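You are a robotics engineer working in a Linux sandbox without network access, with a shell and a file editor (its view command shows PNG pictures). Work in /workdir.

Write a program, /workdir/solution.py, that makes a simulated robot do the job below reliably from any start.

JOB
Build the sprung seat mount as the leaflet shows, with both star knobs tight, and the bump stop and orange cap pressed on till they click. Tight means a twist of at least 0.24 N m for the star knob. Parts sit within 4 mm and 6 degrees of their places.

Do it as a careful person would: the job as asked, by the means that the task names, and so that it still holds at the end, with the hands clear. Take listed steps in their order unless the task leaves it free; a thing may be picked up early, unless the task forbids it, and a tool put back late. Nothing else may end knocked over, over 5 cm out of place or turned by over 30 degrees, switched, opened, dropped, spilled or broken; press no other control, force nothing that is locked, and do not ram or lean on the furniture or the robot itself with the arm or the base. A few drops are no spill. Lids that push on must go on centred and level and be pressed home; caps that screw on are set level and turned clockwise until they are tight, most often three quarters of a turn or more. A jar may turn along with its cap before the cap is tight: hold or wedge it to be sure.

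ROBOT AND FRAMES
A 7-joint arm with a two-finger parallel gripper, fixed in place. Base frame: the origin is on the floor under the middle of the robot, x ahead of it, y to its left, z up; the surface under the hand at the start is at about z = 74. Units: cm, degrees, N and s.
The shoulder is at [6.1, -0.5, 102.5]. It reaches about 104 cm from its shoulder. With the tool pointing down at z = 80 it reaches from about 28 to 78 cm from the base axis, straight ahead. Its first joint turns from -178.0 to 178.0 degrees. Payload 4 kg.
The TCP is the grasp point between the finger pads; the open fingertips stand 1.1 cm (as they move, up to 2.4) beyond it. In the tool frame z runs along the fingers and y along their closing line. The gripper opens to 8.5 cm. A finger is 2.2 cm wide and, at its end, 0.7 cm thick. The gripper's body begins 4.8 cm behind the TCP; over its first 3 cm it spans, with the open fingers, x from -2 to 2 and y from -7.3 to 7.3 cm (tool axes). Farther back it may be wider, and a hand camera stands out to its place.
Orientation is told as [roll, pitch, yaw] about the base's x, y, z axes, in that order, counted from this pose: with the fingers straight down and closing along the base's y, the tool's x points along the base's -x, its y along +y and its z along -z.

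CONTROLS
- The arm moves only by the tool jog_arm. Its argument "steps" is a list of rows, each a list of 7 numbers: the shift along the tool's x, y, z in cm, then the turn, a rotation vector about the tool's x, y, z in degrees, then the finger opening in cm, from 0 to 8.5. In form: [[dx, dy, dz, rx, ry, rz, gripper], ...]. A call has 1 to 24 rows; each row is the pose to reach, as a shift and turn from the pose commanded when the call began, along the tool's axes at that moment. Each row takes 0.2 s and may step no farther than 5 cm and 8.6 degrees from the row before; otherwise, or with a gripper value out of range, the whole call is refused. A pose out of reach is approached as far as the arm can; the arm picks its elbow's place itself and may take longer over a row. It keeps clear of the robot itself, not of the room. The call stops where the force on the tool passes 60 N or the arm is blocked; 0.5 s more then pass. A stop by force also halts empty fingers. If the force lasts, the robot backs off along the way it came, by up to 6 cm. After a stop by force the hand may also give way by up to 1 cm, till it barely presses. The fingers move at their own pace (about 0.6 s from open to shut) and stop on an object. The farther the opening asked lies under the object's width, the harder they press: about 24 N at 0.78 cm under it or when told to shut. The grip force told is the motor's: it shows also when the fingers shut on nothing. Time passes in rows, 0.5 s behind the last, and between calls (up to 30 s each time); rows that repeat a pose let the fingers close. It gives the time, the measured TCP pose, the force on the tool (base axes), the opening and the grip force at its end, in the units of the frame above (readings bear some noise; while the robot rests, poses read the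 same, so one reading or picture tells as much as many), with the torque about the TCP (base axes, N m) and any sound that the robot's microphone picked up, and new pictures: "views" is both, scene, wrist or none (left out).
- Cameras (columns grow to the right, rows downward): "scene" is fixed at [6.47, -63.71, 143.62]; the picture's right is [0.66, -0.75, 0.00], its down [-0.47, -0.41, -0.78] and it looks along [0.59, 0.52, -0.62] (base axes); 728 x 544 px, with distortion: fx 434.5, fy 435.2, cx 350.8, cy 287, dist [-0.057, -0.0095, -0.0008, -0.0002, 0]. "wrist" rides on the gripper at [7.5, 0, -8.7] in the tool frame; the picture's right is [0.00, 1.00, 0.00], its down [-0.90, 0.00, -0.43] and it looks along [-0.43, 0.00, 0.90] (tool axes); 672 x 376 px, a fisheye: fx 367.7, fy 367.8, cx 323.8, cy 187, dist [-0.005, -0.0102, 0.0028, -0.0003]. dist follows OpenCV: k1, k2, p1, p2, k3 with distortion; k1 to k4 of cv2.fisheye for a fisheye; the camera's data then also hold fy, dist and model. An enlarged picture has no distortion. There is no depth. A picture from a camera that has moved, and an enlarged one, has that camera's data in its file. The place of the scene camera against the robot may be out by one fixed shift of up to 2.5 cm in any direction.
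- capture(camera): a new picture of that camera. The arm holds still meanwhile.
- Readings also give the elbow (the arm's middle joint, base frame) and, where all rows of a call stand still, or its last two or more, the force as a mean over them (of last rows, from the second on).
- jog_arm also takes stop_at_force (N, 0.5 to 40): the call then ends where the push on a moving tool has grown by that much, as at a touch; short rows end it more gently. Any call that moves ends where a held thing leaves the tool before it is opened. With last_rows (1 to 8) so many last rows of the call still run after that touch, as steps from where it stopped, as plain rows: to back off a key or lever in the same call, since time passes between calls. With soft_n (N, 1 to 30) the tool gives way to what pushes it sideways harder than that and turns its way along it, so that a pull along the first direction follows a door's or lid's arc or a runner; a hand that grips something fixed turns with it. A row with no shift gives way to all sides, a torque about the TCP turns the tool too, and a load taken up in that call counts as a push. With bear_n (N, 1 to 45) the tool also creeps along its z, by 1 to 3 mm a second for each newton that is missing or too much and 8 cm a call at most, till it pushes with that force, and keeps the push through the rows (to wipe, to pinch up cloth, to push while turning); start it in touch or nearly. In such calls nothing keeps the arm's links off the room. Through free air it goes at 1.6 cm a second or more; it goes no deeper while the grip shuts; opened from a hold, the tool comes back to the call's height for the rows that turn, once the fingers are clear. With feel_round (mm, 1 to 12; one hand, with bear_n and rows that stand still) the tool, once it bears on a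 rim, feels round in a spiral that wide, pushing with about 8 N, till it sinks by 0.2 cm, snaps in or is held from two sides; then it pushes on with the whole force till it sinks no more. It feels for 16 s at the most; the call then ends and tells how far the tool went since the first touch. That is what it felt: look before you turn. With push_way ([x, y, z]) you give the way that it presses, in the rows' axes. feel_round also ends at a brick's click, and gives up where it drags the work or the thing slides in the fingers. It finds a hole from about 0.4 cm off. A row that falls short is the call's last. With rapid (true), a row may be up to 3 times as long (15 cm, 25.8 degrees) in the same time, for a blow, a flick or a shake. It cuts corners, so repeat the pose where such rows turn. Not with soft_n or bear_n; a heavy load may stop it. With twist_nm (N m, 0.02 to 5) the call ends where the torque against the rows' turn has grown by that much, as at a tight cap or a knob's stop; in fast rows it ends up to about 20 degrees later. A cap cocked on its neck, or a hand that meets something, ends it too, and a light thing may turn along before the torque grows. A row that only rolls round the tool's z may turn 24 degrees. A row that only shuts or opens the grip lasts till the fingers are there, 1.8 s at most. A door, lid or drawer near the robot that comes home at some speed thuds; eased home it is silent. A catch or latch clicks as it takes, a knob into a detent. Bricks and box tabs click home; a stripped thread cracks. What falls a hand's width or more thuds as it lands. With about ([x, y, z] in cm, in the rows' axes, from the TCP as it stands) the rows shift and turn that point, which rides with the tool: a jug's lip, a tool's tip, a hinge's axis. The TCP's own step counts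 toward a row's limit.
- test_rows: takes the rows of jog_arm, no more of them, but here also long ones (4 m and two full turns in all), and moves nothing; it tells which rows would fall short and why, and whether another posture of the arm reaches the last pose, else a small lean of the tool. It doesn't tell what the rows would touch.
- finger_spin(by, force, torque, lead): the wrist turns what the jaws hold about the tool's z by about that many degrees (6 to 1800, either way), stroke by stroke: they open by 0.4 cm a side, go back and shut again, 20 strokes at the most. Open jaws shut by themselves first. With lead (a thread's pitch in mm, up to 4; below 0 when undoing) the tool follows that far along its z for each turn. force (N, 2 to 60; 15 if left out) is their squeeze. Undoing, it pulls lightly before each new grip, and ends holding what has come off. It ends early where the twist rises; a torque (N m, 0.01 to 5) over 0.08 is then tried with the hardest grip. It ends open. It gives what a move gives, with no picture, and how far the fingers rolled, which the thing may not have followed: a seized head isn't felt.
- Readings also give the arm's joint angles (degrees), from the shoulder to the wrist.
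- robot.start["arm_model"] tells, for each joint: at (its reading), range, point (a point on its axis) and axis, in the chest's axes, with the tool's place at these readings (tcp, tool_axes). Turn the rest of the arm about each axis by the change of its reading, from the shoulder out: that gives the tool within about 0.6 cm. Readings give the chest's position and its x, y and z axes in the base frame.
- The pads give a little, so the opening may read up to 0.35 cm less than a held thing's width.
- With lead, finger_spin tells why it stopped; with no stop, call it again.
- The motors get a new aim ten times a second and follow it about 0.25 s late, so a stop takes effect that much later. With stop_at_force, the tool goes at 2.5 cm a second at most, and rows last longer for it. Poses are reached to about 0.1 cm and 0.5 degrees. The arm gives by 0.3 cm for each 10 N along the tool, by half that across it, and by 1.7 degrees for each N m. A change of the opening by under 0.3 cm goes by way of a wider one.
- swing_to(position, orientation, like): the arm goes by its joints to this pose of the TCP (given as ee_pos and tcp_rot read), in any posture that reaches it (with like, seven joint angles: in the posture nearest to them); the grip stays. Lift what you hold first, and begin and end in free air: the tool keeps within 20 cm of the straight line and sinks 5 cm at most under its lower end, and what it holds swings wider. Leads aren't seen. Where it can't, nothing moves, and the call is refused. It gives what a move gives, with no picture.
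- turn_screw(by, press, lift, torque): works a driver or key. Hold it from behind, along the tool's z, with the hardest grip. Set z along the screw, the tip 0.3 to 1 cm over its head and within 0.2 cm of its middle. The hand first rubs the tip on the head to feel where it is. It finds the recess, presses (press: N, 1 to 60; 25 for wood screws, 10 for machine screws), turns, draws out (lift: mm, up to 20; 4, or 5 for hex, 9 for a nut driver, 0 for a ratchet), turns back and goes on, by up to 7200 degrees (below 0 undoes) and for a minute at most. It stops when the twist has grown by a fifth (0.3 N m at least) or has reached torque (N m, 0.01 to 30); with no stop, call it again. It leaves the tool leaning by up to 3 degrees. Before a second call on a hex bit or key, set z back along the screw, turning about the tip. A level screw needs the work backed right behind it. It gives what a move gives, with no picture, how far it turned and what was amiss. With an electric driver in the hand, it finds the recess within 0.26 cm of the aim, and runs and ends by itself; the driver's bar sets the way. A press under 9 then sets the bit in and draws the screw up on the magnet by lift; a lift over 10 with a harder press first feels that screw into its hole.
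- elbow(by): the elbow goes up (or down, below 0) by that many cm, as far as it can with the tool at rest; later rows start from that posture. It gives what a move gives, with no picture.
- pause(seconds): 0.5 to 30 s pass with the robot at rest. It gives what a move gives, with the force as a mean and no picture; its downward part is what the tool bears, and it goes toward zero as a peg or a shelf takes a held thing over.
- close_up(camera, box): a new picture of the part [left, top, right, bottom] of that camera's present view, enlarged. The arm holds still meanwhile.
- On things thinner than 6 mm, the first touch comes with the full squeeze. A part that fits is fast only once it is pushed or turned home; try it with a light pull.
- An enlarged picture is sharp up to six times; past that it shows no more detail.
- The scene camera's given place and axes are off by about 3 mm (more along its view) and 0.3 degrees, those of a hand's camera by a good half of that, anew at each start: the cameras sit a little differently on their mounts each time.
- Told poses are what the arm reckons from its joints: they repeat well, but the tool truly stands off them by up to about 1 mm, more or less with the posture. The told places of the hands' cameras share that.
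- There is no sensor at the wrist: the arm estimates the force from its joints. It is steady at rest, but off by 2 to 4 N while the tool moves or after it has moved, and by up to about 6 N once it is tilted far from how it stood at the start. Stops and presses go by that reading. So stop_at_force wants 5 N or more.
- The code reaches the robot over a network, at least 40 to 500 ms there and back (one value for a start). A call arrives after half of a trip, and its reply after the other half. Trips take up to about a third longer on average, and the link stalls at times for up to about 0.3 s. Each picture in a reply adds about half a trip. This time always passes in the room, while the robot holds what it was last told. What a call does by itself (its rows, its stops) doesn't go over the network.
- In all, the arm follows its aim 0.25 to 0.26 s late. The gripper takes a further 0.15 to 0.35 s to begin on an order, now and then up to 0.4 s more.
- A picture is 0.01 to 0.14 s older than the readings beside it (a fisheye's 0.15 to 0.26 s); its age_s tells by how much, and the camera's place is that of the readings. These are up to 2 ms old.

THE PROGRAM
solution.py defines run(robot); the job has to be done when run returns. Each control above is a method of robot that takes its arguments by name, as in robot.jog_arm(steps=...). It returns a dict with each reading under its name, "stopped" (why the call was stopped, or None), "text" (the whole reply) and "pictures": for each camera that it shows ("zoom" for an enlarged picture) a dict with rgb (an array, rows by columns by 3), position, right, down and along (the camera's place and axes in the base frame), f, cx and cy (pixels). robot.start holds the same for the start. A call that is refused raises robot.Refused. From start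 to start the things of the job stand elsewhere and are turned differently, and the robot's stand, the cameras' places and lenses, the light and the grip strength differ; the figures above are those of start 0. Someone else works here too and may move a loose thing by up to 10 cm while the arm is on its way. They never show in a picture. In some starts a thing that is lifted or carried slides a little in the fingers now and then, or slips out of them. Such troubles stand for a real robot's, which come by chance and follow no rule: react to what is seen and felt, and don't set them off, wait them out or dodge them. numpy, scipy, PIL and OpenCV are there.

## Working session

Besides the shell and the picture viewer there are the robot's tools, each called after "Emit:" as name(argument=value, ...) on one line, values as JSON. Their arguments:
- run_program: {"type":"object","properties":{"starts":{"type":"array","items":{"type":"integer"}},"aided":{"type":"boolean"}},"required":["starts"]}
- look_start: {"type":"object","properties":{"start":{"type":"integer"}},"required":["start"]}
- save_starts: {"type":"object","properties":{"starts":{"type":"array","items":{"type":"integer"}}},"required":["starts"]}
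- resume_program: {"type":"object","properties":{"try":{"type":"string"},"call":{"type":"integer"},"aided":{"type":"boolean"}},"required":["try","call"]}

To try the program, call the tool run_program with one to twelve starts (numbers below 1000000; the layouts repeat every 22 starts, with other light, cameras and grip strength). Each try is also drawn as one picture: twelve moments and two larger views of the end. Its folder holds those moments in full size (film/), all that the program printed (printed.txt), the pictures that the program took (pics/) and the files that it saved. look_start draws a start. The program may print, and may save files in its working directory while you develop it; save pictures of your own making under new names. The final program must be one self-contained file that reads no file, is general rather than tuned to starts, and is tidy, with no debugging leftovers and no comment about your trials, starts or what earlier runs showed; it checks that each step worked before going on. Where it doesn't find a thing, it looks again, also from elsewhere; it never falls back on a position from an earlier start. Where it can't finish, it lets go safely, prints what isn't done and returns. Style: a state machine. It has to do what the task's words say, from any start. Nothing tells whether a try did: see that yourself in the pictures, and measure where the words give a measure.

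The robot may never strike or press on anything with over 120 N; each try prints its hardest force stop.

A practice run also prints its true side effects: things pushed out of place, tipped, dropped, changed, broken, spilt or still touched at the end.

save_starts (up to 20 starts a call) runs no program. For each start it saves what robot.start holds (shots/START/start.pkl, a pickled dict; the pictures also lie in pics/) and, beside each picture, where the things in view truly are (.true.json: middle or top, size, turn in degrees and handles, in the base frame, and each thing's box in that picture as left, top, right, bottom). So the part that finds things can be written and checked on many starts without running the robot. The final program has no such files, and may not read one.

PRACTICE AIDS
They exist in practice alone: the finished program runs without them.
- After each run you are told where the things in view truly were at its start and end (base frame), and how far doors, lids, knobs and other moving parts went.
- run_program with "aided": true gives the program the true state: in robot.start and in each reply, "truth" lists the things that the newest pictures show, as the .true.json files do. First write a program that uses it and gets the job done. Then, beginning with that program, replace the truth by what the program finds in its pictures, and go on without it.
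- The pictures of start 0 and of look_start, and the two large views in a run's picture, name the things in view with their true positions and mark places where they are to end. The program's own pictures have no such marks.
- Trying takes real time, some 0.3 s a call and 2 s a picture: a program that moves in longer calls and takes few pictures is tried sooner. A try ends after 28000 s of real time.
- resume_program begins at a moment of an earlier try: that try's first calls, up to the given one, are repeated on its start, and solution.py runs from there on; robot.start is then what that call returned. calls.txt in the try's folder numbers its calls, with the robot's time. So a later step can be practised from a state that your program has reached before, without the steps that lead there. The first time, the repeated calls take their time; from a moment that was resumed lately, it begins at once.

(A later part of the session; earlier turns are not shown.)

Emit:
run_program(starts=[0,1,2,5,7,15])

```text
start 0: the program ran to its end; ended at 440 s after 250 calls; force stops 0; side effects: sm buffer0 is still touched; picture: runs/022_start0/film.png
truly, at the start (base frame, cm): mount base middle [49.2, -4.4, 80.1], turned 88.0 degrees; spring seat middle [39.1, 20.9, 75.3], turned -47.0 degrees; coil spring middle [65.3, 12.8, 77.5], turned 106.0 degrees; guide bush middle [53.2, 15.7, 75.3], turned -72.0 degrees; rebound buffer middle [36.1, -24.0, 75.1], turned 29.0 degrees; spring seat middle [32.9, 30.7, 75.3], turned 76.0 degrees; coil spring middle [52.8, 26.2, 77.9], turned 88.0 degrees; guide bush middle [56.5, 43.6, 74.9], turned -40.0 degrees; rebound buffer middle [67.3, -26.0, 74.7], turned 176.0 degrees; bridge plate middle [31.1,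 0.1, 77.8], turned 91.0 degrees; bearing race middle [49.1, -44.1, 74.8], turned -155.0 degrees; ball cage middle [28.1, -18.0, 74.4], turned -173.0 degrees; seat flange middle [53.8, -32.5, 75.4], turned 170.0 degrees; star knob middle [42.0, -29.9, 75.8], turned -133.0 degrees; star knob middle [42.1, -52.6, 75.4], turned 138.0 degrees; bump stop middle [62.2, 3.2, 76.0], turned 147.0 degrees
truly, at the end (base frame, cm): mount base middle [49.2, -4.4, 80.1], turned 88.0 degrees; spring seat middle [49.4, 3.7, 75.7], turned -70.0 degrees; coil spring middle [49.0, -12.3, 79.1], turned 78.0 degrees; rebound buffer middle [47.0, -1.8, 103.2], turned 65.0 degrees; spring seat middle [49.0, -12.3, 75.7], turned 14.0 degrees; coil spring middle [49.5, 3.6, 79.1], turned 66.0 degrees; guide bush middle [49.0, -12.4, 82.5], turned -106.0 degrees; rebound buffer middle [67.3, -26.0, 74.7], turned 176.0 degrees; bridge plate middle [49.3, -4.4, 86.0], turned 88.0 degrees; bearing race middle [49.1, -44.1, 74.8], turned -155.0 degrees; ball cage middle [28.1, -18.0, 74.4], turned -173.0 degrees; seat flange middle [53.8, -32.5, 75.4], turned 170.0 degrees; star knob middle [42.0, -29.9, 75.8], turned -133.0 degrees; star knob middle [42.1, -52.6, 75.4], turned 138.0 degrees; bump stop middle [49.2, -4.4, 76.8], turned 164.0 degrees; pivot cap middle [52.0, -23.8, 75.2], turned 18.0 degrees
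#230 carry_again rebound buffer
#234 carry_again rebound buffer
#238 carry_again rebound buffer
#242 carry_again rebound buffer
#246 carry_again rebound buffer
#250 carry_again rebound buffer
DEV ABORT rebound buffer
calls 250 pics 81 t 440 real 699 cpu 41 MB 319

start 1: the program ran to its end; ended at 654 s after 338 calls; force stops 0; side effects: sm buffer0 is still touched; picture: runs/022_start1/film.png
truly, at the start (base frame, cm): mount base middle [52.0, 34.6, 80.1], turned 0.0 degrees; spring seat middle [23.9, 40.3, 75.3], turned 133.0 degrees; coil spring middle [25.5, 65.2, 77.9], turned 35.0 degrees; guide bush middle [17.7, 56.7, 75.3], turned 180.0 degrees; rebound buffer middle [51.1, 6.5, 75.1], turned 137.0 degrees; spring seat middle [5.6, 49.9, 75.3], turned -29.0 degrees; coil spring middle [30.5, 37.1, 77.5], turned -131.0 degrees; guide bush middle [10.5, 36.5, 74.9], turned 88.0 degrees; rebound buffer middle [73.4, -13.4, 74.7], turned -81.0 degrees; bridge plate middle [27.7, 18.3, 77.4], turned 142.0 degrees; bearing race middle [43.9, 12.7, 74.4], turned 117.0 degrees; ball cage middle [61.5, 7.2, 74.8], turned -86.0 degrees; seat flange middle [71.3, 20.4, 75.4], turned -178.0 degrees; star knob middle [57.9, -3.7, 75.5], turned 161.0 degrees; star knob middle [73.1, 5.0, 75.8], turned 46.0 degrees; bump stop middle [27.3, 46.4, 76.4], turned -169.0 degrees
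truly, at the end (base frame, cm): mount base middle [52.0, 34.6, 80.1], turned 0.0 degrees; spring seat middle [44.0, 34.7, 75.7], turned 117.0 degrees; coil spring middle [60.1, 34.7, 79.1], turned -6.0 degrees; guide bush middle [60.1, 34.7, 82.5], turned 141.0 degrees; rebound buffer middle [51.6, 31.7, 102.5], turned 172.0 degrees; spring seat middle [60.0, 34.7, 75.7], turned -86.0 degrees; coil spring middle [44.0, 34.8, 79.1], turned -150.0 degrees; guide bush middle [44.0, 34.7, 82.5], turned 53.0 degrees; rebound buffer middle [44.0, 34.7, 84.7], turned -41.0 degrees; bridge plate middle [52.1, 34.6, 86.0], turned 0.0 degrees; bearing race middle [43.9, 12.7, 74.4], turned 117.0 degrees; ball cage middle [63.8, 7.3, 74.8], turned -84.0 degrees; seat flange middle [73.1, 20.8, 75.4], turned -176.0 degrees; star knob middle [58.3, -3.6, 75.4], turned 157.0 degrees; star knob middle [75.5, 5.5, 75.8], turned 48.0 degrees; bump stop middle [52.0, 34.6, 76.8], turned 160.0 degrees
#229 make_room rebound buffer
#229 nudge rebound buffer
#246 snagged rebound buffer
#280 snagged rebound buffer
#290 snagged rebound buffer
#300 snagged rebound buffer
#310 snagged rebound buffer
#321 snagged rebound buffer
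#338 carry_again rebound buffer
DEV ABORT rebound buffer
calls 338 pics 104 t 654 real 996 cpu 60 MB 380

start 2: the program ran to its end; ended at 502 s after 300 calls; force stops 0; side effects: sm knob0 is still touched; picture: runs/022_start2/film.png
truly, at the start (base frame, cm): mount base middle [48.3, 31.3, 80.1], turned 133.0 degrees; spring seat middle [11.2, 47.0, 75.3], turned 60.0 degrees; coil spring middle [26.1, 62.3, 77.9], turned -34.0 degrees; guide bush middle [39.8, 65.3, 74.9], turned -161.0 degrees; rebound buffer middle [79.1, -3.7, 74.7], turned -62.0 degrees; spring seat middle [19.1, 37.1, 75.3], turned 68.0 degrees; coil spring middle [47.0, 46.7, 77.5], turned 59.0 degrees; guide bush middle [24.3, 53.6, 75.3], turned -124.0 degrees; rebound buffer middle [83.6, 10.5, 75.1], turned -176.0 degrees; bridge plate middle [34.9, 28.1, 78.0], turned 138.0 degrees; bearing race middle [43.5, 1.4, 74.4], turned -109.0 degrees; ball cage middle [62.8, 2.0, 74.8], turned 3.0 degrees; seat flange middle [69.8, 12.3, 75.4], turned -137.0 degrees; star knob middle [58.5, 8.6, 75.8], turned 111.0 degrees; star knob middle [88.0, -1.1, 75.4], turned 115.0 degrees; bump stop middle [34.3, 51.8, 76.4], turned 114.0 degrees
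truly, at the end (base frame, cm): mount base middle [48.3, 31.3, 80.1], turned 133.0 degrees; spring seat middle [53.8, 25.6, 75.7], turned 6.0 degrees; coil spring middle [53.7, 25.5, 79.1], turned -83.0 degrees; rebound buffer middle [42.8, 37.2, 84.7], turned -8.0 degrees; spring seat middle [42.8, 37.2, 75.7], turned 40.0 degrees; coil spring middle [42.8, 37.2, 79.1], turned 51.0 degrees; guide bush middle [42.8, 37.3, 82.5], turned -154.0 degrees; rebound buffer middle [53.8, 25.6, 84.7], turned -156.0 degrees; bridge plate middle [48.3, 31.4, 86.0], turned 133.0 degrees; bearing race middle [43.5, 1.4, 74.4], turned -109.0 degrees; ball cage middle [62.8, 2.0, 74.8], turned 3.0 degrees; seat flange middle [69.8, 12.3, 75.4], turned -137.0 degrees; star knob middle [49.9, 29.1, 102.9], turned -143.0 degrees; star knob middle [88.0, -1.1, 75.4], turned 115.0 degrees; bump stop middle [48.3, 31.3, 76.8], turned 95.0 degrees; pivot cap middle [63.7, 31.9, 74.8], turned 73.0 degrees
#280 carry_again star knob
#284 carry_again star knob
#288 carry_again star knob
#292 carry_again star knob
#296 carry_again star knob
#300 carry_again star knob
DEV ABORT star knob
calls 300 pics 95 t 502 real 811 cpu 58 MB 366

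start 5: the program ran to its end; ended at 420 s after 287 calls; force stops 0; side effects: sm buffer0 is still touched; picture: runs/022_start5/film.png
truly, at the start (base frame, cm): mount base middle [49.8, -2.4, 80.1], turned -91.0 degrees; spring seat middle [54.3, 42.7, 75.3], turned 100.0 degrees; coil spring middle [63.1, 6.6, 77.5], turned -163.0 degrees; guide bush middle [46.2, 43.9, 75.3], turned 177.0 degrees; rebound buffer middle [51.0, -33.6, 75.1], turned 10.0 degrees; spring seat middle [28.4, 28.7, 74.9], turned 81.0 degrees; coil spring middle [34.9, 41.4, 77.9], turned 74.0 degrees; guide bush middle [61.3, 19.3, 75.1], turned 153.0 degrees; rebound buffer middle [41.0, -23.7, 75.1], turned 71.0 degrees; bridge plate middle [32.0, -8.2, 78.0], turned -67.0 degrees; bearing race middle [60.7, -11.5, 74.4], turned -157.0 degrees; ball cage middle [58.3, -39.1, 74.8], turned 21.0 degrees; seat flange middle [53.5, -24.5, 75.4], turned -90.0 degrees; star knob middle [49.5, -40.7, 75.8], turned -156.0 degrees; star knob middle [46.3, -52.6, 75.4], turned -10.0 degrees; bump stop middle [39.2, 12.5, 76.0], turned 170.0 degrees
truly, at the end (base frame, cm): mount base middle [49.8, -2.4, 80.1], turned -91.0 degrees; spring seat middle [49.7, -10.3, 75.7], turned 44.0 degrees; coil spring middle [49.8, -10.2, 79.1], turned 180.0 degrees; guide bush middle [50.0, 5.7, 82.5], turned 134.0 degrees; rebound buffer middle [47.0, -2.3, 103.2], turned 43.0 degrees; spring seat middle [49.9, 5.6, 75.7], turned 46.0 degrees; coil spring middle [50.0, 5.6, 79.1], turned 36.0 degrees; rebound buffer middle [50.0, 5.6, 84.7], turned 121.0 degrees; bridge plate middle [49.9, -2.4, 86.0], turned -91.0 degrees; bearing race middle [60.7, -11.5, 74.4],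 turned -157.0 degrees; ball cage middle [58.3, -39.1, 74.8], turned 21.0 degrees; seat flange middle [53.5, -24.5, 75.4], turned -90.0 degrees; star knob middle [49.5, -40.7, 75.8], turned -156.0 degrees; star knob middle [46.3, -52.6, 75.4], turned -10.0 degrees; bump stop middle [49.8, -2.4, 76.8], turned 167.0 degrees; pivot cap middle [28.6, -38.2, 74.8], turned 127.0 degrees
#56 snagged spring seat
#267 carry_again rebound buffer
#271 carry_again rebound buffer
#275 carry_again rebound buffer
#279 carry_again rebound buffer
#283 carry_again rebound buffer
#287 carry_again rebound buffer
DEV ABORT rebound buffer
calls 287 pics 92 t 420 real 731 cpu 45 MB 330

start 7: the program ran to its end; ended at 316 s after 163 calls; force stops 0; side effects: sm spring0 is still touched; picture: runs/022_start7/film.png
truly, at the start (base frame, cm): mount base middle [57.2, 33.9, 80.1], turned -42.0 degrees; spring seat middle [31.2, 39.3, 75.3], turned -42.0 degrees; coil spring middle [59.9, 69.9, 77.5], turned 91.0 degrees; guide bush middle [36.4, 58.7, 75.3], turned 25.0 degrees; rebound buffer middle [95.2, 4.8, 74.7], turned -162.0 degrees; spring seat middle [33.7, 49.5, 75.3], turned 0.0 degrees; coil spring middle [14.9, 58.6, 77.5], turned -31.0 degrees; guide bush middle [48.2, 53.9, 75.3], turned -70.0 degrees; rebound buffer middle [68.2, 37.2, 74.7], turned -105.0 degrees; bridge plate middle [44.2, 23.5, 78.0], turned -43.0 degrees; bearing race middle [64.9, 15.4, 74.8], turned -46.0 degrees; ball cage middle [68.2, 2.1, 74.8], turned 37.0 degrees; seat flange middle [81.0, 18.9, 75.4], turned 92.0 degrees; star knob middle [55.5, 14.2, 75.4], turned 54.0 degrees; star knob middle [62.9, -2.7, 75.4], turned 26.0 degrees; bump stop middle [61.3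, 43.7, 76.0], turned -34.0 degrees
truly, at the end (base frame, cm): mount base middle [57.2, 33.9, 80.1], turned -42.0 degrees; spring seat middle [51.3, 39.3, 75.7], turned -59.0 degrees; coil spring middle [52.5, 34.9, 101.3], turned 68.0 degrees; guide bush middle [36.4, 58.7, 75.3], turned 25.0 degrees; rebound buffer middle [95.2, 4.8, 74.7], turned -162.0 degrees; spring seat middle [63.1, 28.6, 75.7], turned -37.0 degrees; coil spring middle [51.3, 39.3, 79.1], turned -69.0 degrees; guide bush middle [48.2, 53.9, 75.3], turned -70.0 degrees; rebound buffer middle [68.2, 37.2, 74.7], turned -105.0 degrees; bridge plate middle [44.2, 23.5, 78.0], turned -43.0 degrees; bearing race middle [64.9, 15.4, 74.8], turned -46.0 degrees; ball cage middle [68.2, 2.1, 74.8], turned 37.0 degrees; seat flange middle [81.0, 18.9, 75.4], turned 92.0 degrees; star knob middle [55.5, 14.2, 75.4], turned 54.0 degrees; star knob middle [62.9, -2.7, 75.4], turned 26.0 degrees; bump stop middle [57.2, 33.9, 76.8], turned -33.0 degrees
#143 carry_again coil spring
#147 carry_again coil spring
#151 carry_again coil spring
#155 carry_again coil spring
#159 carry_again coil spring
#163 carry_again coil spring
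DEV ABORT coil spring
calls 163 pics 57 t 316 real 558 cpu 53 MB 353

start 15: the program ran to its end; ended at 421 s after 258 calls; force stops 0; side effects: sm buffer1 is still touched; picture: runs/022_start15/film.png
truly, at the start (base frame, cm): mount base middle [54.1, -4.6, 80.1], turned 178.0 degrees; spring seat middle [52.8, 32.3, 75.3], turned -171.0 degrees; coil spring middle [65.1, 21.2, 77.5], turned -84.0 degrees; guide bush middle [29.8, 14.9, 75.3], turned -165.0 degrees; rebound buffer middle [36.6, -45.9, 75.1], turned -159.0 degrees; spring seat middle [44.0, 24.1, 75.3], turned 91.0 degrees; coil spring middle [49.2, 6.0, 77.5], turned 14.0 degrees; guide bush middle [43.3, 39.8, 74.9], turned -72.0 degrees; rebound buffer middle [25.8, -27.8, 74.7], turned -130.0 degrees; bridge plate middle [31.9, -8.4, 77.7], turned -98.0 degrees; bearing race middle [55.0, -27.2, 74.8], turned -73.0 degrees; ball cage middle [33.9, -11.0, 74.5], turned -162.0 degrees; seat flange middle [53.6, -40.9, 75.4], turned 97.0 degrees; star knob middle [48.3, -16.5, 75.4], turned -157.0 degrees; star knob middle [58.8, -54.8, 75.4], turned -106.0 degrees; bump stop middle [36.1, 12.7, 76.4], turned -86.0 degrees
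truly, at the end (base frame, cm): mount base middle [54.1, -4.6, 80.1], turned 178.0 degrees; spring seat middle [62.1, -4.8, 75.7], turned 148.0 degrees; coil spring middle [62.1, -4.8, 79.1], turned -114.0 degrees; guide bush middle [46.1, -4.4, 82.5], turned 154.0 degrees; rebound buffer middle [36.6, -45.9, 75.1], turned -159.0 degrees; spring seat middle [46.1, -4.4, 75.7], turned 56.0 degrees; coil spring middle [46.2, -4.4, 79.1], turned 8.0 degrees; guide bush middle [62.1, -4.9, 82.5], turned -123.0 degrees; rebound buffer middle [51.8, -6.6, 103.0], turned -100.0 degrees; bridge plate middle [54.2, -4.6, 86.0], turned -1.0 degrees; bearing race middle [55.0, -27.2, 74.8], turned -73.0 degrees; ball cage middle [33.9, -11.0, 74.4], turned -162.0 degrees; seat flange middle [53.6, -40.9, 75.4], turned 97.0 degrees; star knob middle [48.3, -16.5, 75.4], turned -157.0 degrees; star knob middle [58.8, -54.8, 75.4], turned -106.0 degrees; bump stop middle [54.1, -4.6, 76.8], turned -102.0 degrees
#238 carry_again rebound buffer
#242 carry_again rebound buffer
#246 carry_again rebound buffer
#250 carry_again rebound buffer
#254 carry_again rebound buffer
#258 carry_again rebound buffer
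DEV ABORT rebound buffer
calls 258 pics 85 t 420 real 708 cpu 44 MB 311
```

```bash
cd /workdir; ls runs | tail -20; wc -l src/*.py dev/*.py; tail -30 runs/022_start0/log.txt
```

```text
018_start2
018_start3
018_start5
018_start7
019_start10
020_start0
021_start0
021_start1
021_start10
021_start12
021_start15
021_start2
021_start5
021_start7
022_start0
022_start1
022_start15
022_start2
022_start5
022_start7
   101 src/a_head.py
   147 src/b_shapes.py
   103 src/c_parts.py
   214 src/d_view.py
    80 src/e_arm.py
   187 src/f_control.py
   180 src/g_see.py
   274 src/h_world.py
   290 src/i_plan.py
    73 src/j_measure.py
   581 src/k_job.py
    42 dev/arm1.py
    54 dev/base_exp.py
    14 dev/build.py
   110 dev/debug.py
     9 dev/ed.py
    73 dev/exp1.py
    11 dev/exp10.py
    28 dev/exp2.py
     9 dev/exp3.py
    41 dev/exp4.py
    16 dev/exp5.py
    15 dev/exp6.py
    30 dev/exp7.py
    18 dev/exp8.py
    25 dev/exp9.py
    85 dev/lib0.py
    45 dev/load.py
    40 dev/meas.py
    16 dev/mont.py
    12 dev/show.py
  2923 total
== carry_again #242 rebound buffer try 4
#242 carry_again rebound buffer
   cpu 0.0
== carry #242 rebound buffer try 5
   plan_mounting [320, np.float64(0.0)]
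   #243 t431 travel<carry p[47.74  5.17 93.18] F[0.6 1.  0.8] op3.0 g24 q3 -19 q7 -57
   picture 77 #244 carry f432
   fit_base [49.15 -4.48 74.  ] 88.22 sup 0.68 seen 0.44
   #245 t434 travel<find_base_again p[ 47.31  -2.19 104.95] F[-0.8  0.3  0.6] op3.0 g24 q3 -15 q7 -52
   picture 78 #246 carry f363
   fit_base [49.13 -4.48 73.97] 88.19 sup 0.78 seen 0.54
   cpu 0.3
== carry_again #246 rebound buffer try 5
#246 carry_again rebound buffer
   cpu 0.0
== carry #246 rebound buffer try 6
   plan_mounting [320, np.float64(0.0)]
   #247 t437 travel<carry p[47.67  5.07 93.16] F[-0.4  0.2  0.9] op3.0 g24 q3 -20 q7 -57
   picture 79 #248 carry f434
   fit_base [49.13 -4.47 73.99] 88.28 sup 0.70 seen 0.44
   #249 t440 travel<find_base_again p[ 47.24  -2.2  105.02] F[-0.3  1.7  1.3] op3.0 g23 q3 -16 q7 -52
   picture 80 #250 carry f363
   fit_base [49.14 -4.5  73.98] 88.18 sup 0.81 seen 0.54
   cpu 0.3
== carry_again #250 rebound buffer try 6
#250 carry_again rebound buffer
   cpu 0.0
== carry #250 rebound buffer try 7
DEV ABORT rebound buffer
calls 250 pics 81 t 440 real 699 cpu 41 MB 319
```

```bash
cd /workdir; cat src/k_job.py
```

```text
# ----------------------------------------------------------------------------- the job

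class Step:
    """One part of the leaflet: its pin (x along the base), and the heights of its place and the pin's top."""

    def __init__(self, kind, x, z, mouth):
        self.kind, self.x, self.z, self.mouth = kind, x, z, mouth
        self.tries, self.tight = 0, False


def leaflet_steps():
    def on_posts(kind, z):
        return [Step(kind, x, z, POST_TOP) for x in (POST_X, -POST_X)]

    plate_z = 9.4
    on_spindle = [Step(kind, 0.0, z, plate_z + SPINDLE_TOP)
                  for kind, z in ((RACE, 10.0), (CAGE, 10.8), (FLANGE, 11.7), (CAP, 13.6))]
    return (on_posts(SEAT, 0.8) + [Step(BUMP, 0.0, 0.8, PEG_TOP)] + on_posts(SPRING, 1.6) + on_posts(BUSH, 7.6)
            + [Step(PLATE, 0.0, plate_z, POST_TOP)] + on_posts(BUFFER, 10.0) + on_posts(KNOB, 11.4) + on_spindle)


class Job:
    """The state machine. Each state is a method that returns the next state, or None at the end."""
    MOST_TRIES = 14
    CLOSE_DETAIL = 11.0
    TIGHT = 0.6

    def __init__(self, robot):
        self.robot, self.arm, self.world = robot, Arm(robot), World()
        self.steps = leaflet_steps()
        self.thing = self.grasp = self.plate_start = self.last_seen = None
        self.spin = self.short = 0.0
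        self.surveys = self.mishaps = 0
        self.calibrated = False
        self.eyes, self.searches = [], None

    def run(self):
        state = self.survey
        while state is not None:
            try:
                state = state()
            except Lost:
                print(f'The {self.thing.kind.name} slipped out of the fingers.')
                state = self.after_loss
            except (Blocked, self.robot.Refused) as reason:
                print(f'A move failed: {reason}')
                self.mishaps += 1
                state = self.get_free if self.mishaps < 25 else self.give_up

    # ---- shared moves and looks

    @property
    def step(self):
        return self.steps[0]

    def place(self, z):
        """The pose at height z on the pin of the present step."""
        return self.world.base @ Pose([self.step.x, 0.0, z])

    def height(self):
        """How high the underside of the load is above the table."""
        return self.world.base.local(self.arm.part.p)[2]

    def above(self, tool):
        return lifted(tool, max(self.arm.grip, self.arm.opening), self.arm.load, self.world.safe_height())

    def rise(self):
        self.arm.line(self.above(self.arm.aim), free=True)

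    def travel(self, goal):
        """Goes to the goal, or to above it where it is low."""
        arm = self.arm
        way = plan_route(self.world, arm, goal, arm.load)
        end = self.above(goal)
        arm.follow(way + straight(way[-1] if way else arm.aim, end) + [end] * 2, free=True)

    def sink(self, depth, step, force):
        """Goes down that far with care, going on past brief touches. True if it got there."""
        arm = self.arm
        goal = arm.pose.p[2] - depth
        for _ in range(5):
            start = arm.pose.p[2]
            if arm.feel_to(arm.aim.raised(goal - start), step, force):
                return True
            arm.ease_off()
            if arm.pose.p[2] < goal + 0.25 or arm.pose.p[2] > start - 0.12:
                break
        return arm.pose.p[2] < goal + 0.25

    def reset_posture(self, bearing):
        """Brings the elbow up and unwinds the wrist, high above the table."""
        arm = self.arm
        c = tool_coordinates(arm.aim)
        arm.follow(arm.arcs([arm.aim, tool_pose([np.clip(c[0], -30, 55), 50, 108, 0, 0, c[5]])]), free=True)
        for goal in (bearing, 0, 30):
            try:
                return arm.swing(tool_pose([goal, 53, 110, 0, 0, -90]))
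            except self.robot.Refused:
                continue

    def look(self, point, distance=25.0):
        """Takes a wide picture of the point from a place not yet tried, and takes in what it shows."""
        self.travel(plan_look(self.world, point, self.arm.aim, distance, self.eyes))
        view = self.arm.picture()
        self.eyes.append(view.camera.p)
        self.check_base(view)
        self.world.update(view)
        return view

    def check_base(self, view):
        """Follows the base if this picture shows it. False if it shows the base nowhere."""
        world = self.world
        fit = world.fit_base(view, world.base, 0.0)
        if fit.seen < 0.45:
            return False
        if fit.support < 0.7:
            fit = max(fit, world.fit_base(view, world.base, 1.5), key=lambda fit: fit.evidence)
        if fit.support > 0.55:
            world.base = fit.pose
            return True
        return world.find_base([Scan(view, world.wood)])

    def find_base_again(self):
        self.eyes = []
        for _ in range(3):
            self.travel(plan_look(self.world, self.world.base.p, self.arm.aim, 40.0, self.eyes))
            view = self.arm.picture()
            self.eyes.append(view.camera.p)
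            if self.check_base(view):
                return True
        return False

    def measure_load(self, *points):
        """Measures how the part sits in the fingers; gives the picture, or None if it does not show it."""
        arm = self.arm
        view = arm.look_at(np.vstack([arm.part.apply(arm.load.shape.points), *points]), 1.0)
        fit = fit_load(view, arm.load, [])
        if fit.agreement < 0.5:
            return None
        arm.load.pose = arm.pose.inverse() @ fit.pose
        view.carried = [(arm.load.shape, fit.pose)]
        return view

    # ---- states: finding

    def survey(self):
        """Looks the whole table over."""
        arm, world = self.arm, self.world
        reach, z, twist, first = ((53, 110, -90, -60), (58, 104, 0, -66), (44, 108, 90, -46))[self.surveys % 3]
        self.surveys += 1
        arm.set_grip(FULL_OPENING)
        self.rise()
        self.reset_posture(-30)
        views = []
        for bearing in range(first, 90, 28):
            pose = tool_pose(eased(np.array([bearing, reach, z, 0, -24 * (twist == 0), twist], float)))
            try:
                arm.follow(arm.arcs([arm.aim, pose]) + [pose], free=True)
            except Blocked:
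                break
            views.append(arm.picture())
        world.survey(views)
        if world.base is None:
            return self.survey if self.surveys < 3 else self.give_up
        return self.choose if self.calibrated else self.calibrate

    def calibrate(self):
        """Finds how the camera sits on the hand, from views of the base from three sides."""
        arm, world, fits = self.arm, self.world, []
        self.calibrated = True
        for twist in (-115, 0, 115):
            axes = tool_axes(azimuth(world.base.p), (0, 0), twist)
            self.travel(Pose(world.base.p + UP * 24 + axes[:, 0] * 1.5, axes))
            view = arm.look_at(world.base.apply(BASE.points))
            others = [pair for pair in world.solids() if pair[0] is not BASE]
            rough = world.fit_base(view, world.base, 1.0, others)
            fit = Fit(view, BASE, rough.pose, [0.3, 0.3, 0.3, 1, 1, 1], others=others)
            if fit.support > 0.6:
                fits.append(fit)
        if len(fits) == 3:
            arm.mount, world.base = calibrate(fits, world.base)
        return self.choose

    def choose(self):
        """Picks the loose part for the next step."""
        world = self.world
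        if not self.steps:
            return self.inspect
        self.step.tries += 1
        if self.step.tries > self.MOST_TRIES:
            return self.give_up
        things = [thing for thing in world.loose if thing.kind is self.step.kind]
        if not things:
            return self.search
        self.thing = min(things, key=lambda thing: reach_of(thing.middle) / 30 - thing.score + thing.failures)
        self.eyes, self.searches = [], None
        return self.find

    def search(self):
        """Looks wherever the missing part is likeliest to be, and then everywhere."""
        world, kind = self.world, self.step.kind
        if self.searches is None:
            doubtful = [thing.middle for thing in sorted(world.loose, key=lambda thing: thing.score)
                        if thing.colour == kind.colour and (thing.detail < self.CLOSE_DETAIL or not thing.kind)]
            hiding = [pose.p for shape, pose in world.solids() if shape in (BASE, PLATE.shape)][:2]
            self.searches = [self.last_seen] * (self.last_seen is not None) + doubtful[:6] + hiding * 2
            self.eyes = []
        while self.searches:
            self.look(self.searches.pop(0), 30.0)
            if any(thing.kind is kind for thing in world.loose):
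                return self.choose
        self.searches = None
        self.step.tries += 2
        return self.survey

    def find(self):
        """Looks at the chosen part from close by: it may have been moved."""
        world, kind, expected = self.world, self.thing.kind, self.thing.middle
        self.last_seen = expected
        for _ in range(3):
            self.look(expected)
            thing = world.nearest(kind, expected)
            if thing is None or flat_distance(thing.middle, expected) > 14:
                return self.choose
            if flat_distance(thing.middle, expected) < 4:
                world.update(self.arm.look_at(thing.points, 3.5))
                thing = world.nearest(kind, expected)
                if thing is None or flat_distance(thing.middle, expected) > 4:
                    return self.choose
                if thing.detail > self.CLOSE_DETAIL:
                    break
            expected = thing.middle
        thing.failures, self.thing = self.thing.failures, thing
        if kind is PLATE and self.plate_start is None:
            self.plate_start = thing.pose.p
        self.grasp = plan_grasp(world, thing, self.arm.aim)
        return self.approach if self.grasp else self.make_room

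    # ---- states: picking up

    def make_room(self):
        """Chooses between taking a neighbour away and pushing the part into the open."""
        world, thing = self.world, self.thing
        thing.failures += 1
        for other in world.loose:
            if (other.kind and other is not thing and other.failures < 2
                    and flat_distance(other.middle, thing.middle) < other.shape.span + 9
                    and plan_grasp(world, thing, self.arm.aim, other) and plan_grasp(world, other, self.arm.aim)):
                self.thing, self.eyes = other, []
                return self.find
        return self.nudge

    def nudge(self):
        """Drags the part along with the closed fingertips."""
        arm, world, thing = self.arm, self.world, self.thing
        plan = plan_nudge(world, thing)
        if plan is None:
            world.snags = []
            return self.choose
        tool, shift = plan
        arm.grip = 0.0
        self.travel(tool)
        if arm.feel_to(tool.raised(0.6), hold=2):
            arm.true_up(tool.raised(0.6))
            self.sink(1.2, 0.2, 6)
            arm.line(arm.aim.raised(-0.25), hold=1)
            arm.feel_to(arm.aim.shifted(shift), 0.6, 14)
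        self.rise()
        arm.set_grip(FULL_OPENING)
        thing.pose, thing.detail, world.snags = thing.pose.shifted(shift / 2), 0.0, []
        return self.choose

    def approach(self):
        """Comes down over the part and measures it once more."""
        arm, world, thing, grasp = self.arm, self.world, self.thing, self.grasp
        arm.grip = max(grasp.opening, 6.0)
        self.travel(grasp.tool)
        if not arm.feel_to(grasp.tool.raised(4.0 + 3.0 * (thing.kind is PLATE)), hold=2):
            return self.snagged
        view = arm.look_at(thing.points, 1.5)
        others = world.near(thing.middle, 6, thing)
        fit = Fit(view, thing.shape, grasp.part, [0.2, 0.2, 0.08, 1.5, 1.5, 4], 0.5, None, others, thing.colour)
        if fit.agreement < 0.55:
            thing.failures, thing.detail = thing.failures + 0.5, 0.0
            return self.choose
        grasp.tool = grasp.tool.shifted(fit.pose.apply(thing.shape.middle) - thing.middle)
        thing.pose = fit.pose
        return self.close_on

    def close_on(self):
        """Goes down round the part and grips it."""
        arm, thing, grasp = self.arm, self.thing, self.grasp
        arm.grip = grasp.opening
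        over = grasp.tool.raised(arm.aim.p[2] - grasp.tool.p[2])
        arm.line(over, hold=1, free=True)
        arm.true_up(over)
        if not self.sink(arm.pose.p[2] - grasp.tool.p[2], 4.6, 8):
            return self.snagged
        arm.set_grip(grasp.width - 1.05)
        widest = 3.95 if thing.kind is KNOB else grasp.width
        if arm.squeeze < 4 or not grasp.width - 0.45 < arm.opening < widest + 0.25:
            arm.set_grip(grasp.opening)
            return self.snagged
        self.world.loose.remove(thing)
        arm.load = held(thing, arm.pose)
        return self.lift

    def snagged(self):
        """Notes where the fingertips met something, so that the next grasp is another one."""
        arm = self.arm
        half, tip = arm.opening / 2 + 0.4, fingertip(arm.opening)
        self.world.snags.append(arm.pose.apply([[0, -half, tip], [0, half, tip]]))
        self.thing.failures, self.thing.detail = self.thing.failures + 1, 0.0
        self.rise()
        return self.choose

    def lift(self):
        """Lifts the part and checks that it is held well enough to be mounted."""
        arm = self.arm
        arm.feel_to(arm.aim.raised(2.5), force=14)
        self.rise()
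        self.world.snags = []
        if self.measure_load() is None or arm.load.kind is not self.step.kind:
            return self.set_down
        return self.carry

    def set_down(self):
        """Stands the part on a free spot, to be picked up again in a better way."""
        arm, world, load = self.arm, self.world, self.arm.load
        shun = [(self.plate_start, 13.0)] * (self.plate_start is not None) + [(world.base.p, 15.0)]
        tool = plan_set_down(world, load, arm.opening, arm.aim, shun)
        if tool is None:
            return self.give_up
        self.travel(tool)
        if arm.feel_to(tool.raised(0.5), force=8, hold=2):
            arm.true_up(tool.raised(0.5))
            self.sink(0.6, 0.2, 6)
        world.loose.append(Thing(load.kind, arm.part, 2.0))
        arm.let_go(arm.opening + 1.5)
        self.rise()
        return self.choose

    # ---- states: mounting

    def carry(self):
        """Brings the part up beside its pin, where one picture shows both, and measures them."""
        arm, world, step = self.arm, self.world, self.step
        load = arm.load
        plan = plan_mounting(world, load, self.place(step.z), arm.opening, arm.aim)
        if plan is None or lean_in_hand(Pose(), load.pose) > load.kind.most_lean + 4:
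            return self.set_down
        self.spin, self.short = plan
        tool = tool_for(load, self.place(step.mouth + 1.0), self.spin)
        self.travel(tool.shifted(-unit(tool.R[:, 0] * [1, 1, 0]) * (min(load.shape.radius, 4.2) + 1.3)))
        before = world.base
        if not self.check_base(arm.look_at(world.base.apply(BASE.points), 2.0)):
            return self.carry_again if self.find_base_again() else self.set_down
        if flat_distance(before.apply([step.x, 0, 0]), self.place(0).p) > 1.0:
            return self.carry_again
        tops = [[x, 0, step.mouth] for x in ((POST_X, -POST_X) if load.kind is PLATE else (step.x,))]
        view = self.measure_load(world.base.apply(tops))
        if view is None:
            return self.set_down
        if step.mouth > POST_TOP:
            world.refit_built(view, PLATE)
        return self.insert

    def carry_again(self):
        self.step.tries += 1
        return self.carry if self.step.tries <= self.MOST_TRIES else self.give_up

    def tool_at(self, z):
        """The tool pose that has the load on its pin with its underside at height z."""
        place = self.place(z)
        if self.step.mouth > POST_TOP:
            plate = next(thing for thing in self.world.built if thing.kind is PLATE)
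            spindle = (self.world.base @ plate.pose).apply(UP * SPINDLE_TOP)
            place = Pose([*spindle[:2], place.p[2]], place.R)
        return tool_for(self.arm.load, place, self.spin)

    def lower_to(self, z, step, force=9):
        """Lowers the load to height z. True if it got there."""
        return self.sink(self.height() - z, step, force)

    def insert(self):
        """Threads the part on its pin."""
        arm, step = self.arm, self.step
        near = self.tool_at(step.mouth + 0.5)
        arm.line(self.above(near), free=True)
        if not arm.feel_to(near, hold=2):
            return self.back_out
        arm.true_up(near)
        arm.sounds = ''
        if step.kind in FASTENED:
            self.lower_to(step.z, 0.2, 7)
            return self.screw_on if step.kind is KNOB else self.press_on
        if not self.lower_to(step.mouth - 0.7, 0.2):
            arm.feel_round(10)
            if self.height() > step.mouth - 0.4:
                return self.back_out
        goal = step.z + self.short
        if not self.lower_to(goal + 0.4, 1.0) and self.height() > goal + 0.5:
            arm.feel_round(10)
        self.lower_to(goal - 0.1, 0.2, 7)
        return self.release

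    def back_out(self):
        self.arm.feel_to(self.arm.aim.raised(2.0), force=20)
        self.rise()
        return self.carry_again

    def press_on(self):
        """Presses a bump stop or cap on with the part still in the fingers."""
        arm = self.arm
        arm.press(20)
        arm.ease_off()
        if not arm.clicked:
            arm.feel_round(28)
        return self.release if arm.clicked or self.height() < self.step.mouth - 0.35 else self.back_out

    def release(self):
        arm = self.arm
        arm.let_go(arm.opening + 1.2)
        self.rise()
        return self.press_home if self.step.kind in (BUMP, CAP) and not arm.clicked else self.verify

    def press_home(self):
        """Presses on the top of the part with the closed fingertips."""
        arm, step = self.arm, self.step
        top = self.place(step.z + step.kind.shape.height).p
        tool = plan_pressing(self.world, top + UP * fingertip(0), arm.aim)
        arm.grip = 0.0
        self.travel(tool)
        arm.sounds = ''
        if arm.feel_to(tool.raised(1.3), hold=2):
            arm.true_up(tool.raised(1.3))
            arm.feel_to(tool.raised(-0.3), 0.2, 8)
            arm.press(40)
        arm.ease_off()
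        self.rise()
        return self.verify

    def screw_on(self):
        """Turns the knob on to its thread while holding it, and tries it with a light pull."""
        arm = self.arm
        if self.step.tries > 1:
            arm.feel_round(8)
        start, centre = arm.aim, arm.part.p
        sweep = min(arm.joints[6] + 135, 270)
        for angles in np.array_split(np.arange(8, sweep, 8), 2):
            sunk = arm.aim.p[2] - start.p[2]
            arm.follow([start.turned(turn_z(-angle), centre).raised(sunk) for angle in angles], bear_n=6)
        low = arm.pose.p[2]
        arm.line(arm.aim.raised(0.75), hold=2, step=0.25)
        if arm.pose.p[2] > low + 0.3:
            return self.back_out
        arm.line(arm.aim.raised(-0.5), hold=1)
        arm.let_go(5.4)
        return self.tighten

    def tighten(self):
        """Spins the knob down until it takes the full torque twice running."""
        arm, world, step = self.arm, self.world, self.step
        arm.grip = 5.4
        self.rise()
        over = self.place(POST_TOP + 6).p
        self.travel(Pose(over, tool_axes(azimuth(over), (0, 0), 0)))
        self.check_base(arm.look_at(world.base.apply(BASE.points), 2.0))
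        fit, there = self.see_part()
        if not there:
            return self.verify
        tool = Pose([*self.place(POST_TOP).p[:2], fit.pose.p[2] + 1.15 + fingertip(3.4)], arm.aim.R)
        arm.feel_to(tool, force=8, hold=2)
        arm.true_up(tool)
        refusals = 0
        for _ in range(8):
            arm.call('finger_spin', by=120 if refusals else 1800, lead=1.5, torque=self.TIGHT)
            arm.grip = min(arm.opening, FULL_OPENING)
            held_back = 'twist' in (arm.stopped or '')
            refusals = refusals + 1 if held_back else 0
            if refusals == 2 or (arm.stopped and not held_back):
                break
        step.tight = refusals == 2
        arm.set_grip(5.8)
        self.rise()
        return self.verify

    # ---- states: checking

    def see_part(self):
        """The fit of the present step's part on its pin, and whether it is there at all."""
        world, step = self.world, self.step
        place = self.place(step.z)
        view = self.arm.look_at(place.apply(step.kind.shape.points), 1.5)
        fit = fit_on_pin(view, step.kind, place, world.assembly())
        share = colour_share(view, world.wood, step.kind, fit.pose, world.assembly())
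        return fit, fit.agreement > 0.5 and share > 0.4

    def verify(self):
        """Checks that the part sits at its place."""
        arm, world, step = self.arm, self.world, self.step
        arm.grip, self.eyes = FULL_OPENING, []
        arm.line(arm.aim.raised(max(0.0, self.place(step.z).p[2] + 12 - arm.aim.p[2])), hold=3, free=True)
        for attempt in range(3):
            if attempt:
                self.look(self.place(step.z).p, 22.0)
            fit, there = self.see_part()
            too_high = world.base.local(fit.pose.p)[2] > step.z + (0.3 if step.kind in FASTENED else 0.45)
            if there and not too_high:
                break
        if not there:
            self.last_seen = self.place(0).p
            return self.choose
        if too_high or (step.kind is KNOB and not step.tight):
            step.tries += 2
            if step.tries > self.MOST_TRIES:
                return self.give_up
            if step.kind in FASTENED:
                return self.tighten if step.kind is KNOB else self.press_home
            self.thing = Thing(step.kind, fit.pose, 2.0)
            world.loose.append(self.thing)
            self.grasp = plan_grasp(world, self.thing, arm.aim)
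            return self.approach if self.grasp else self.give_up
        world.build(step.kind, Pose([step.x, 0.0, step.z]), fit.pose)
        print(f'The {step.kind.name} is on.')
        self.steps.pop(0)
        self.last_seen = None
        return self.choose

    def after_loss(self):
        """Finds out where a part went that slipped out of the fingers."""
        arm, world = self.arm, self.world
        self.last_seen = np.r_[arm.pose.p[:2], TABLE]
        arm.set_grip(arm.opening + 2.0)
        self.rise()
        arm.call('pause', seconds=2.0)
        if flat_distance(self.last_seen, self.place(0).p) < 2.0 and self.thing.kind is self.step.kind:
            return self.verify
        self.eyes = []
        self.look(self.last_seen, 34.0)
        return self.choose

    def get_free(self):
        """Backs off upward after a blocked move and sorts the arm's posture out."""
        arm = self.arm
        arm.aim = arm.pose
        arm.line(self.above(arm.aim).raised(2.0))
        if self.mishaps % 2:
            arm.call('elbow', by=15)
        else:
            self.reset_posture(0)
        if self.world.base is None:
            return self.survey
        return self.carry_again if arm.load is not None else self.choose

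    def inspect(self):
        """Takes the hand well clear of the finished mount."""
        self.arm.grip = FULL_OPENING
        self.arm.line(self.above(self.arm.aim).raised(4.0), hold=2)
        print('The seat mount is built.')

    def give_up(self):
        """Lets go of what is held as gently as it can, and tells what is left."""
        arm = self.arm
        try:
            if arm.load is not None:
                spots = free_spots(self.world, arm.load.shape.radius)
                if spots:
                    self.travel(arm.aim.shifted((spots[0] - arm.part.p) * [1, 1, 0]))
                arm.feel_to(arm.aim.raised(TABLE - lowest(arm.aim, arm.opening, arm.load)), force=7)
                arm.let_go(arm.opening + 1.5)
            self.rise()
        except (Lost, Blocked, self.robot.Refused):
            arm.load = None
        print('Not done:', ', '.join(step.kind.name for step in self.steps))


def run(robot):
    Job(robot).run()
```

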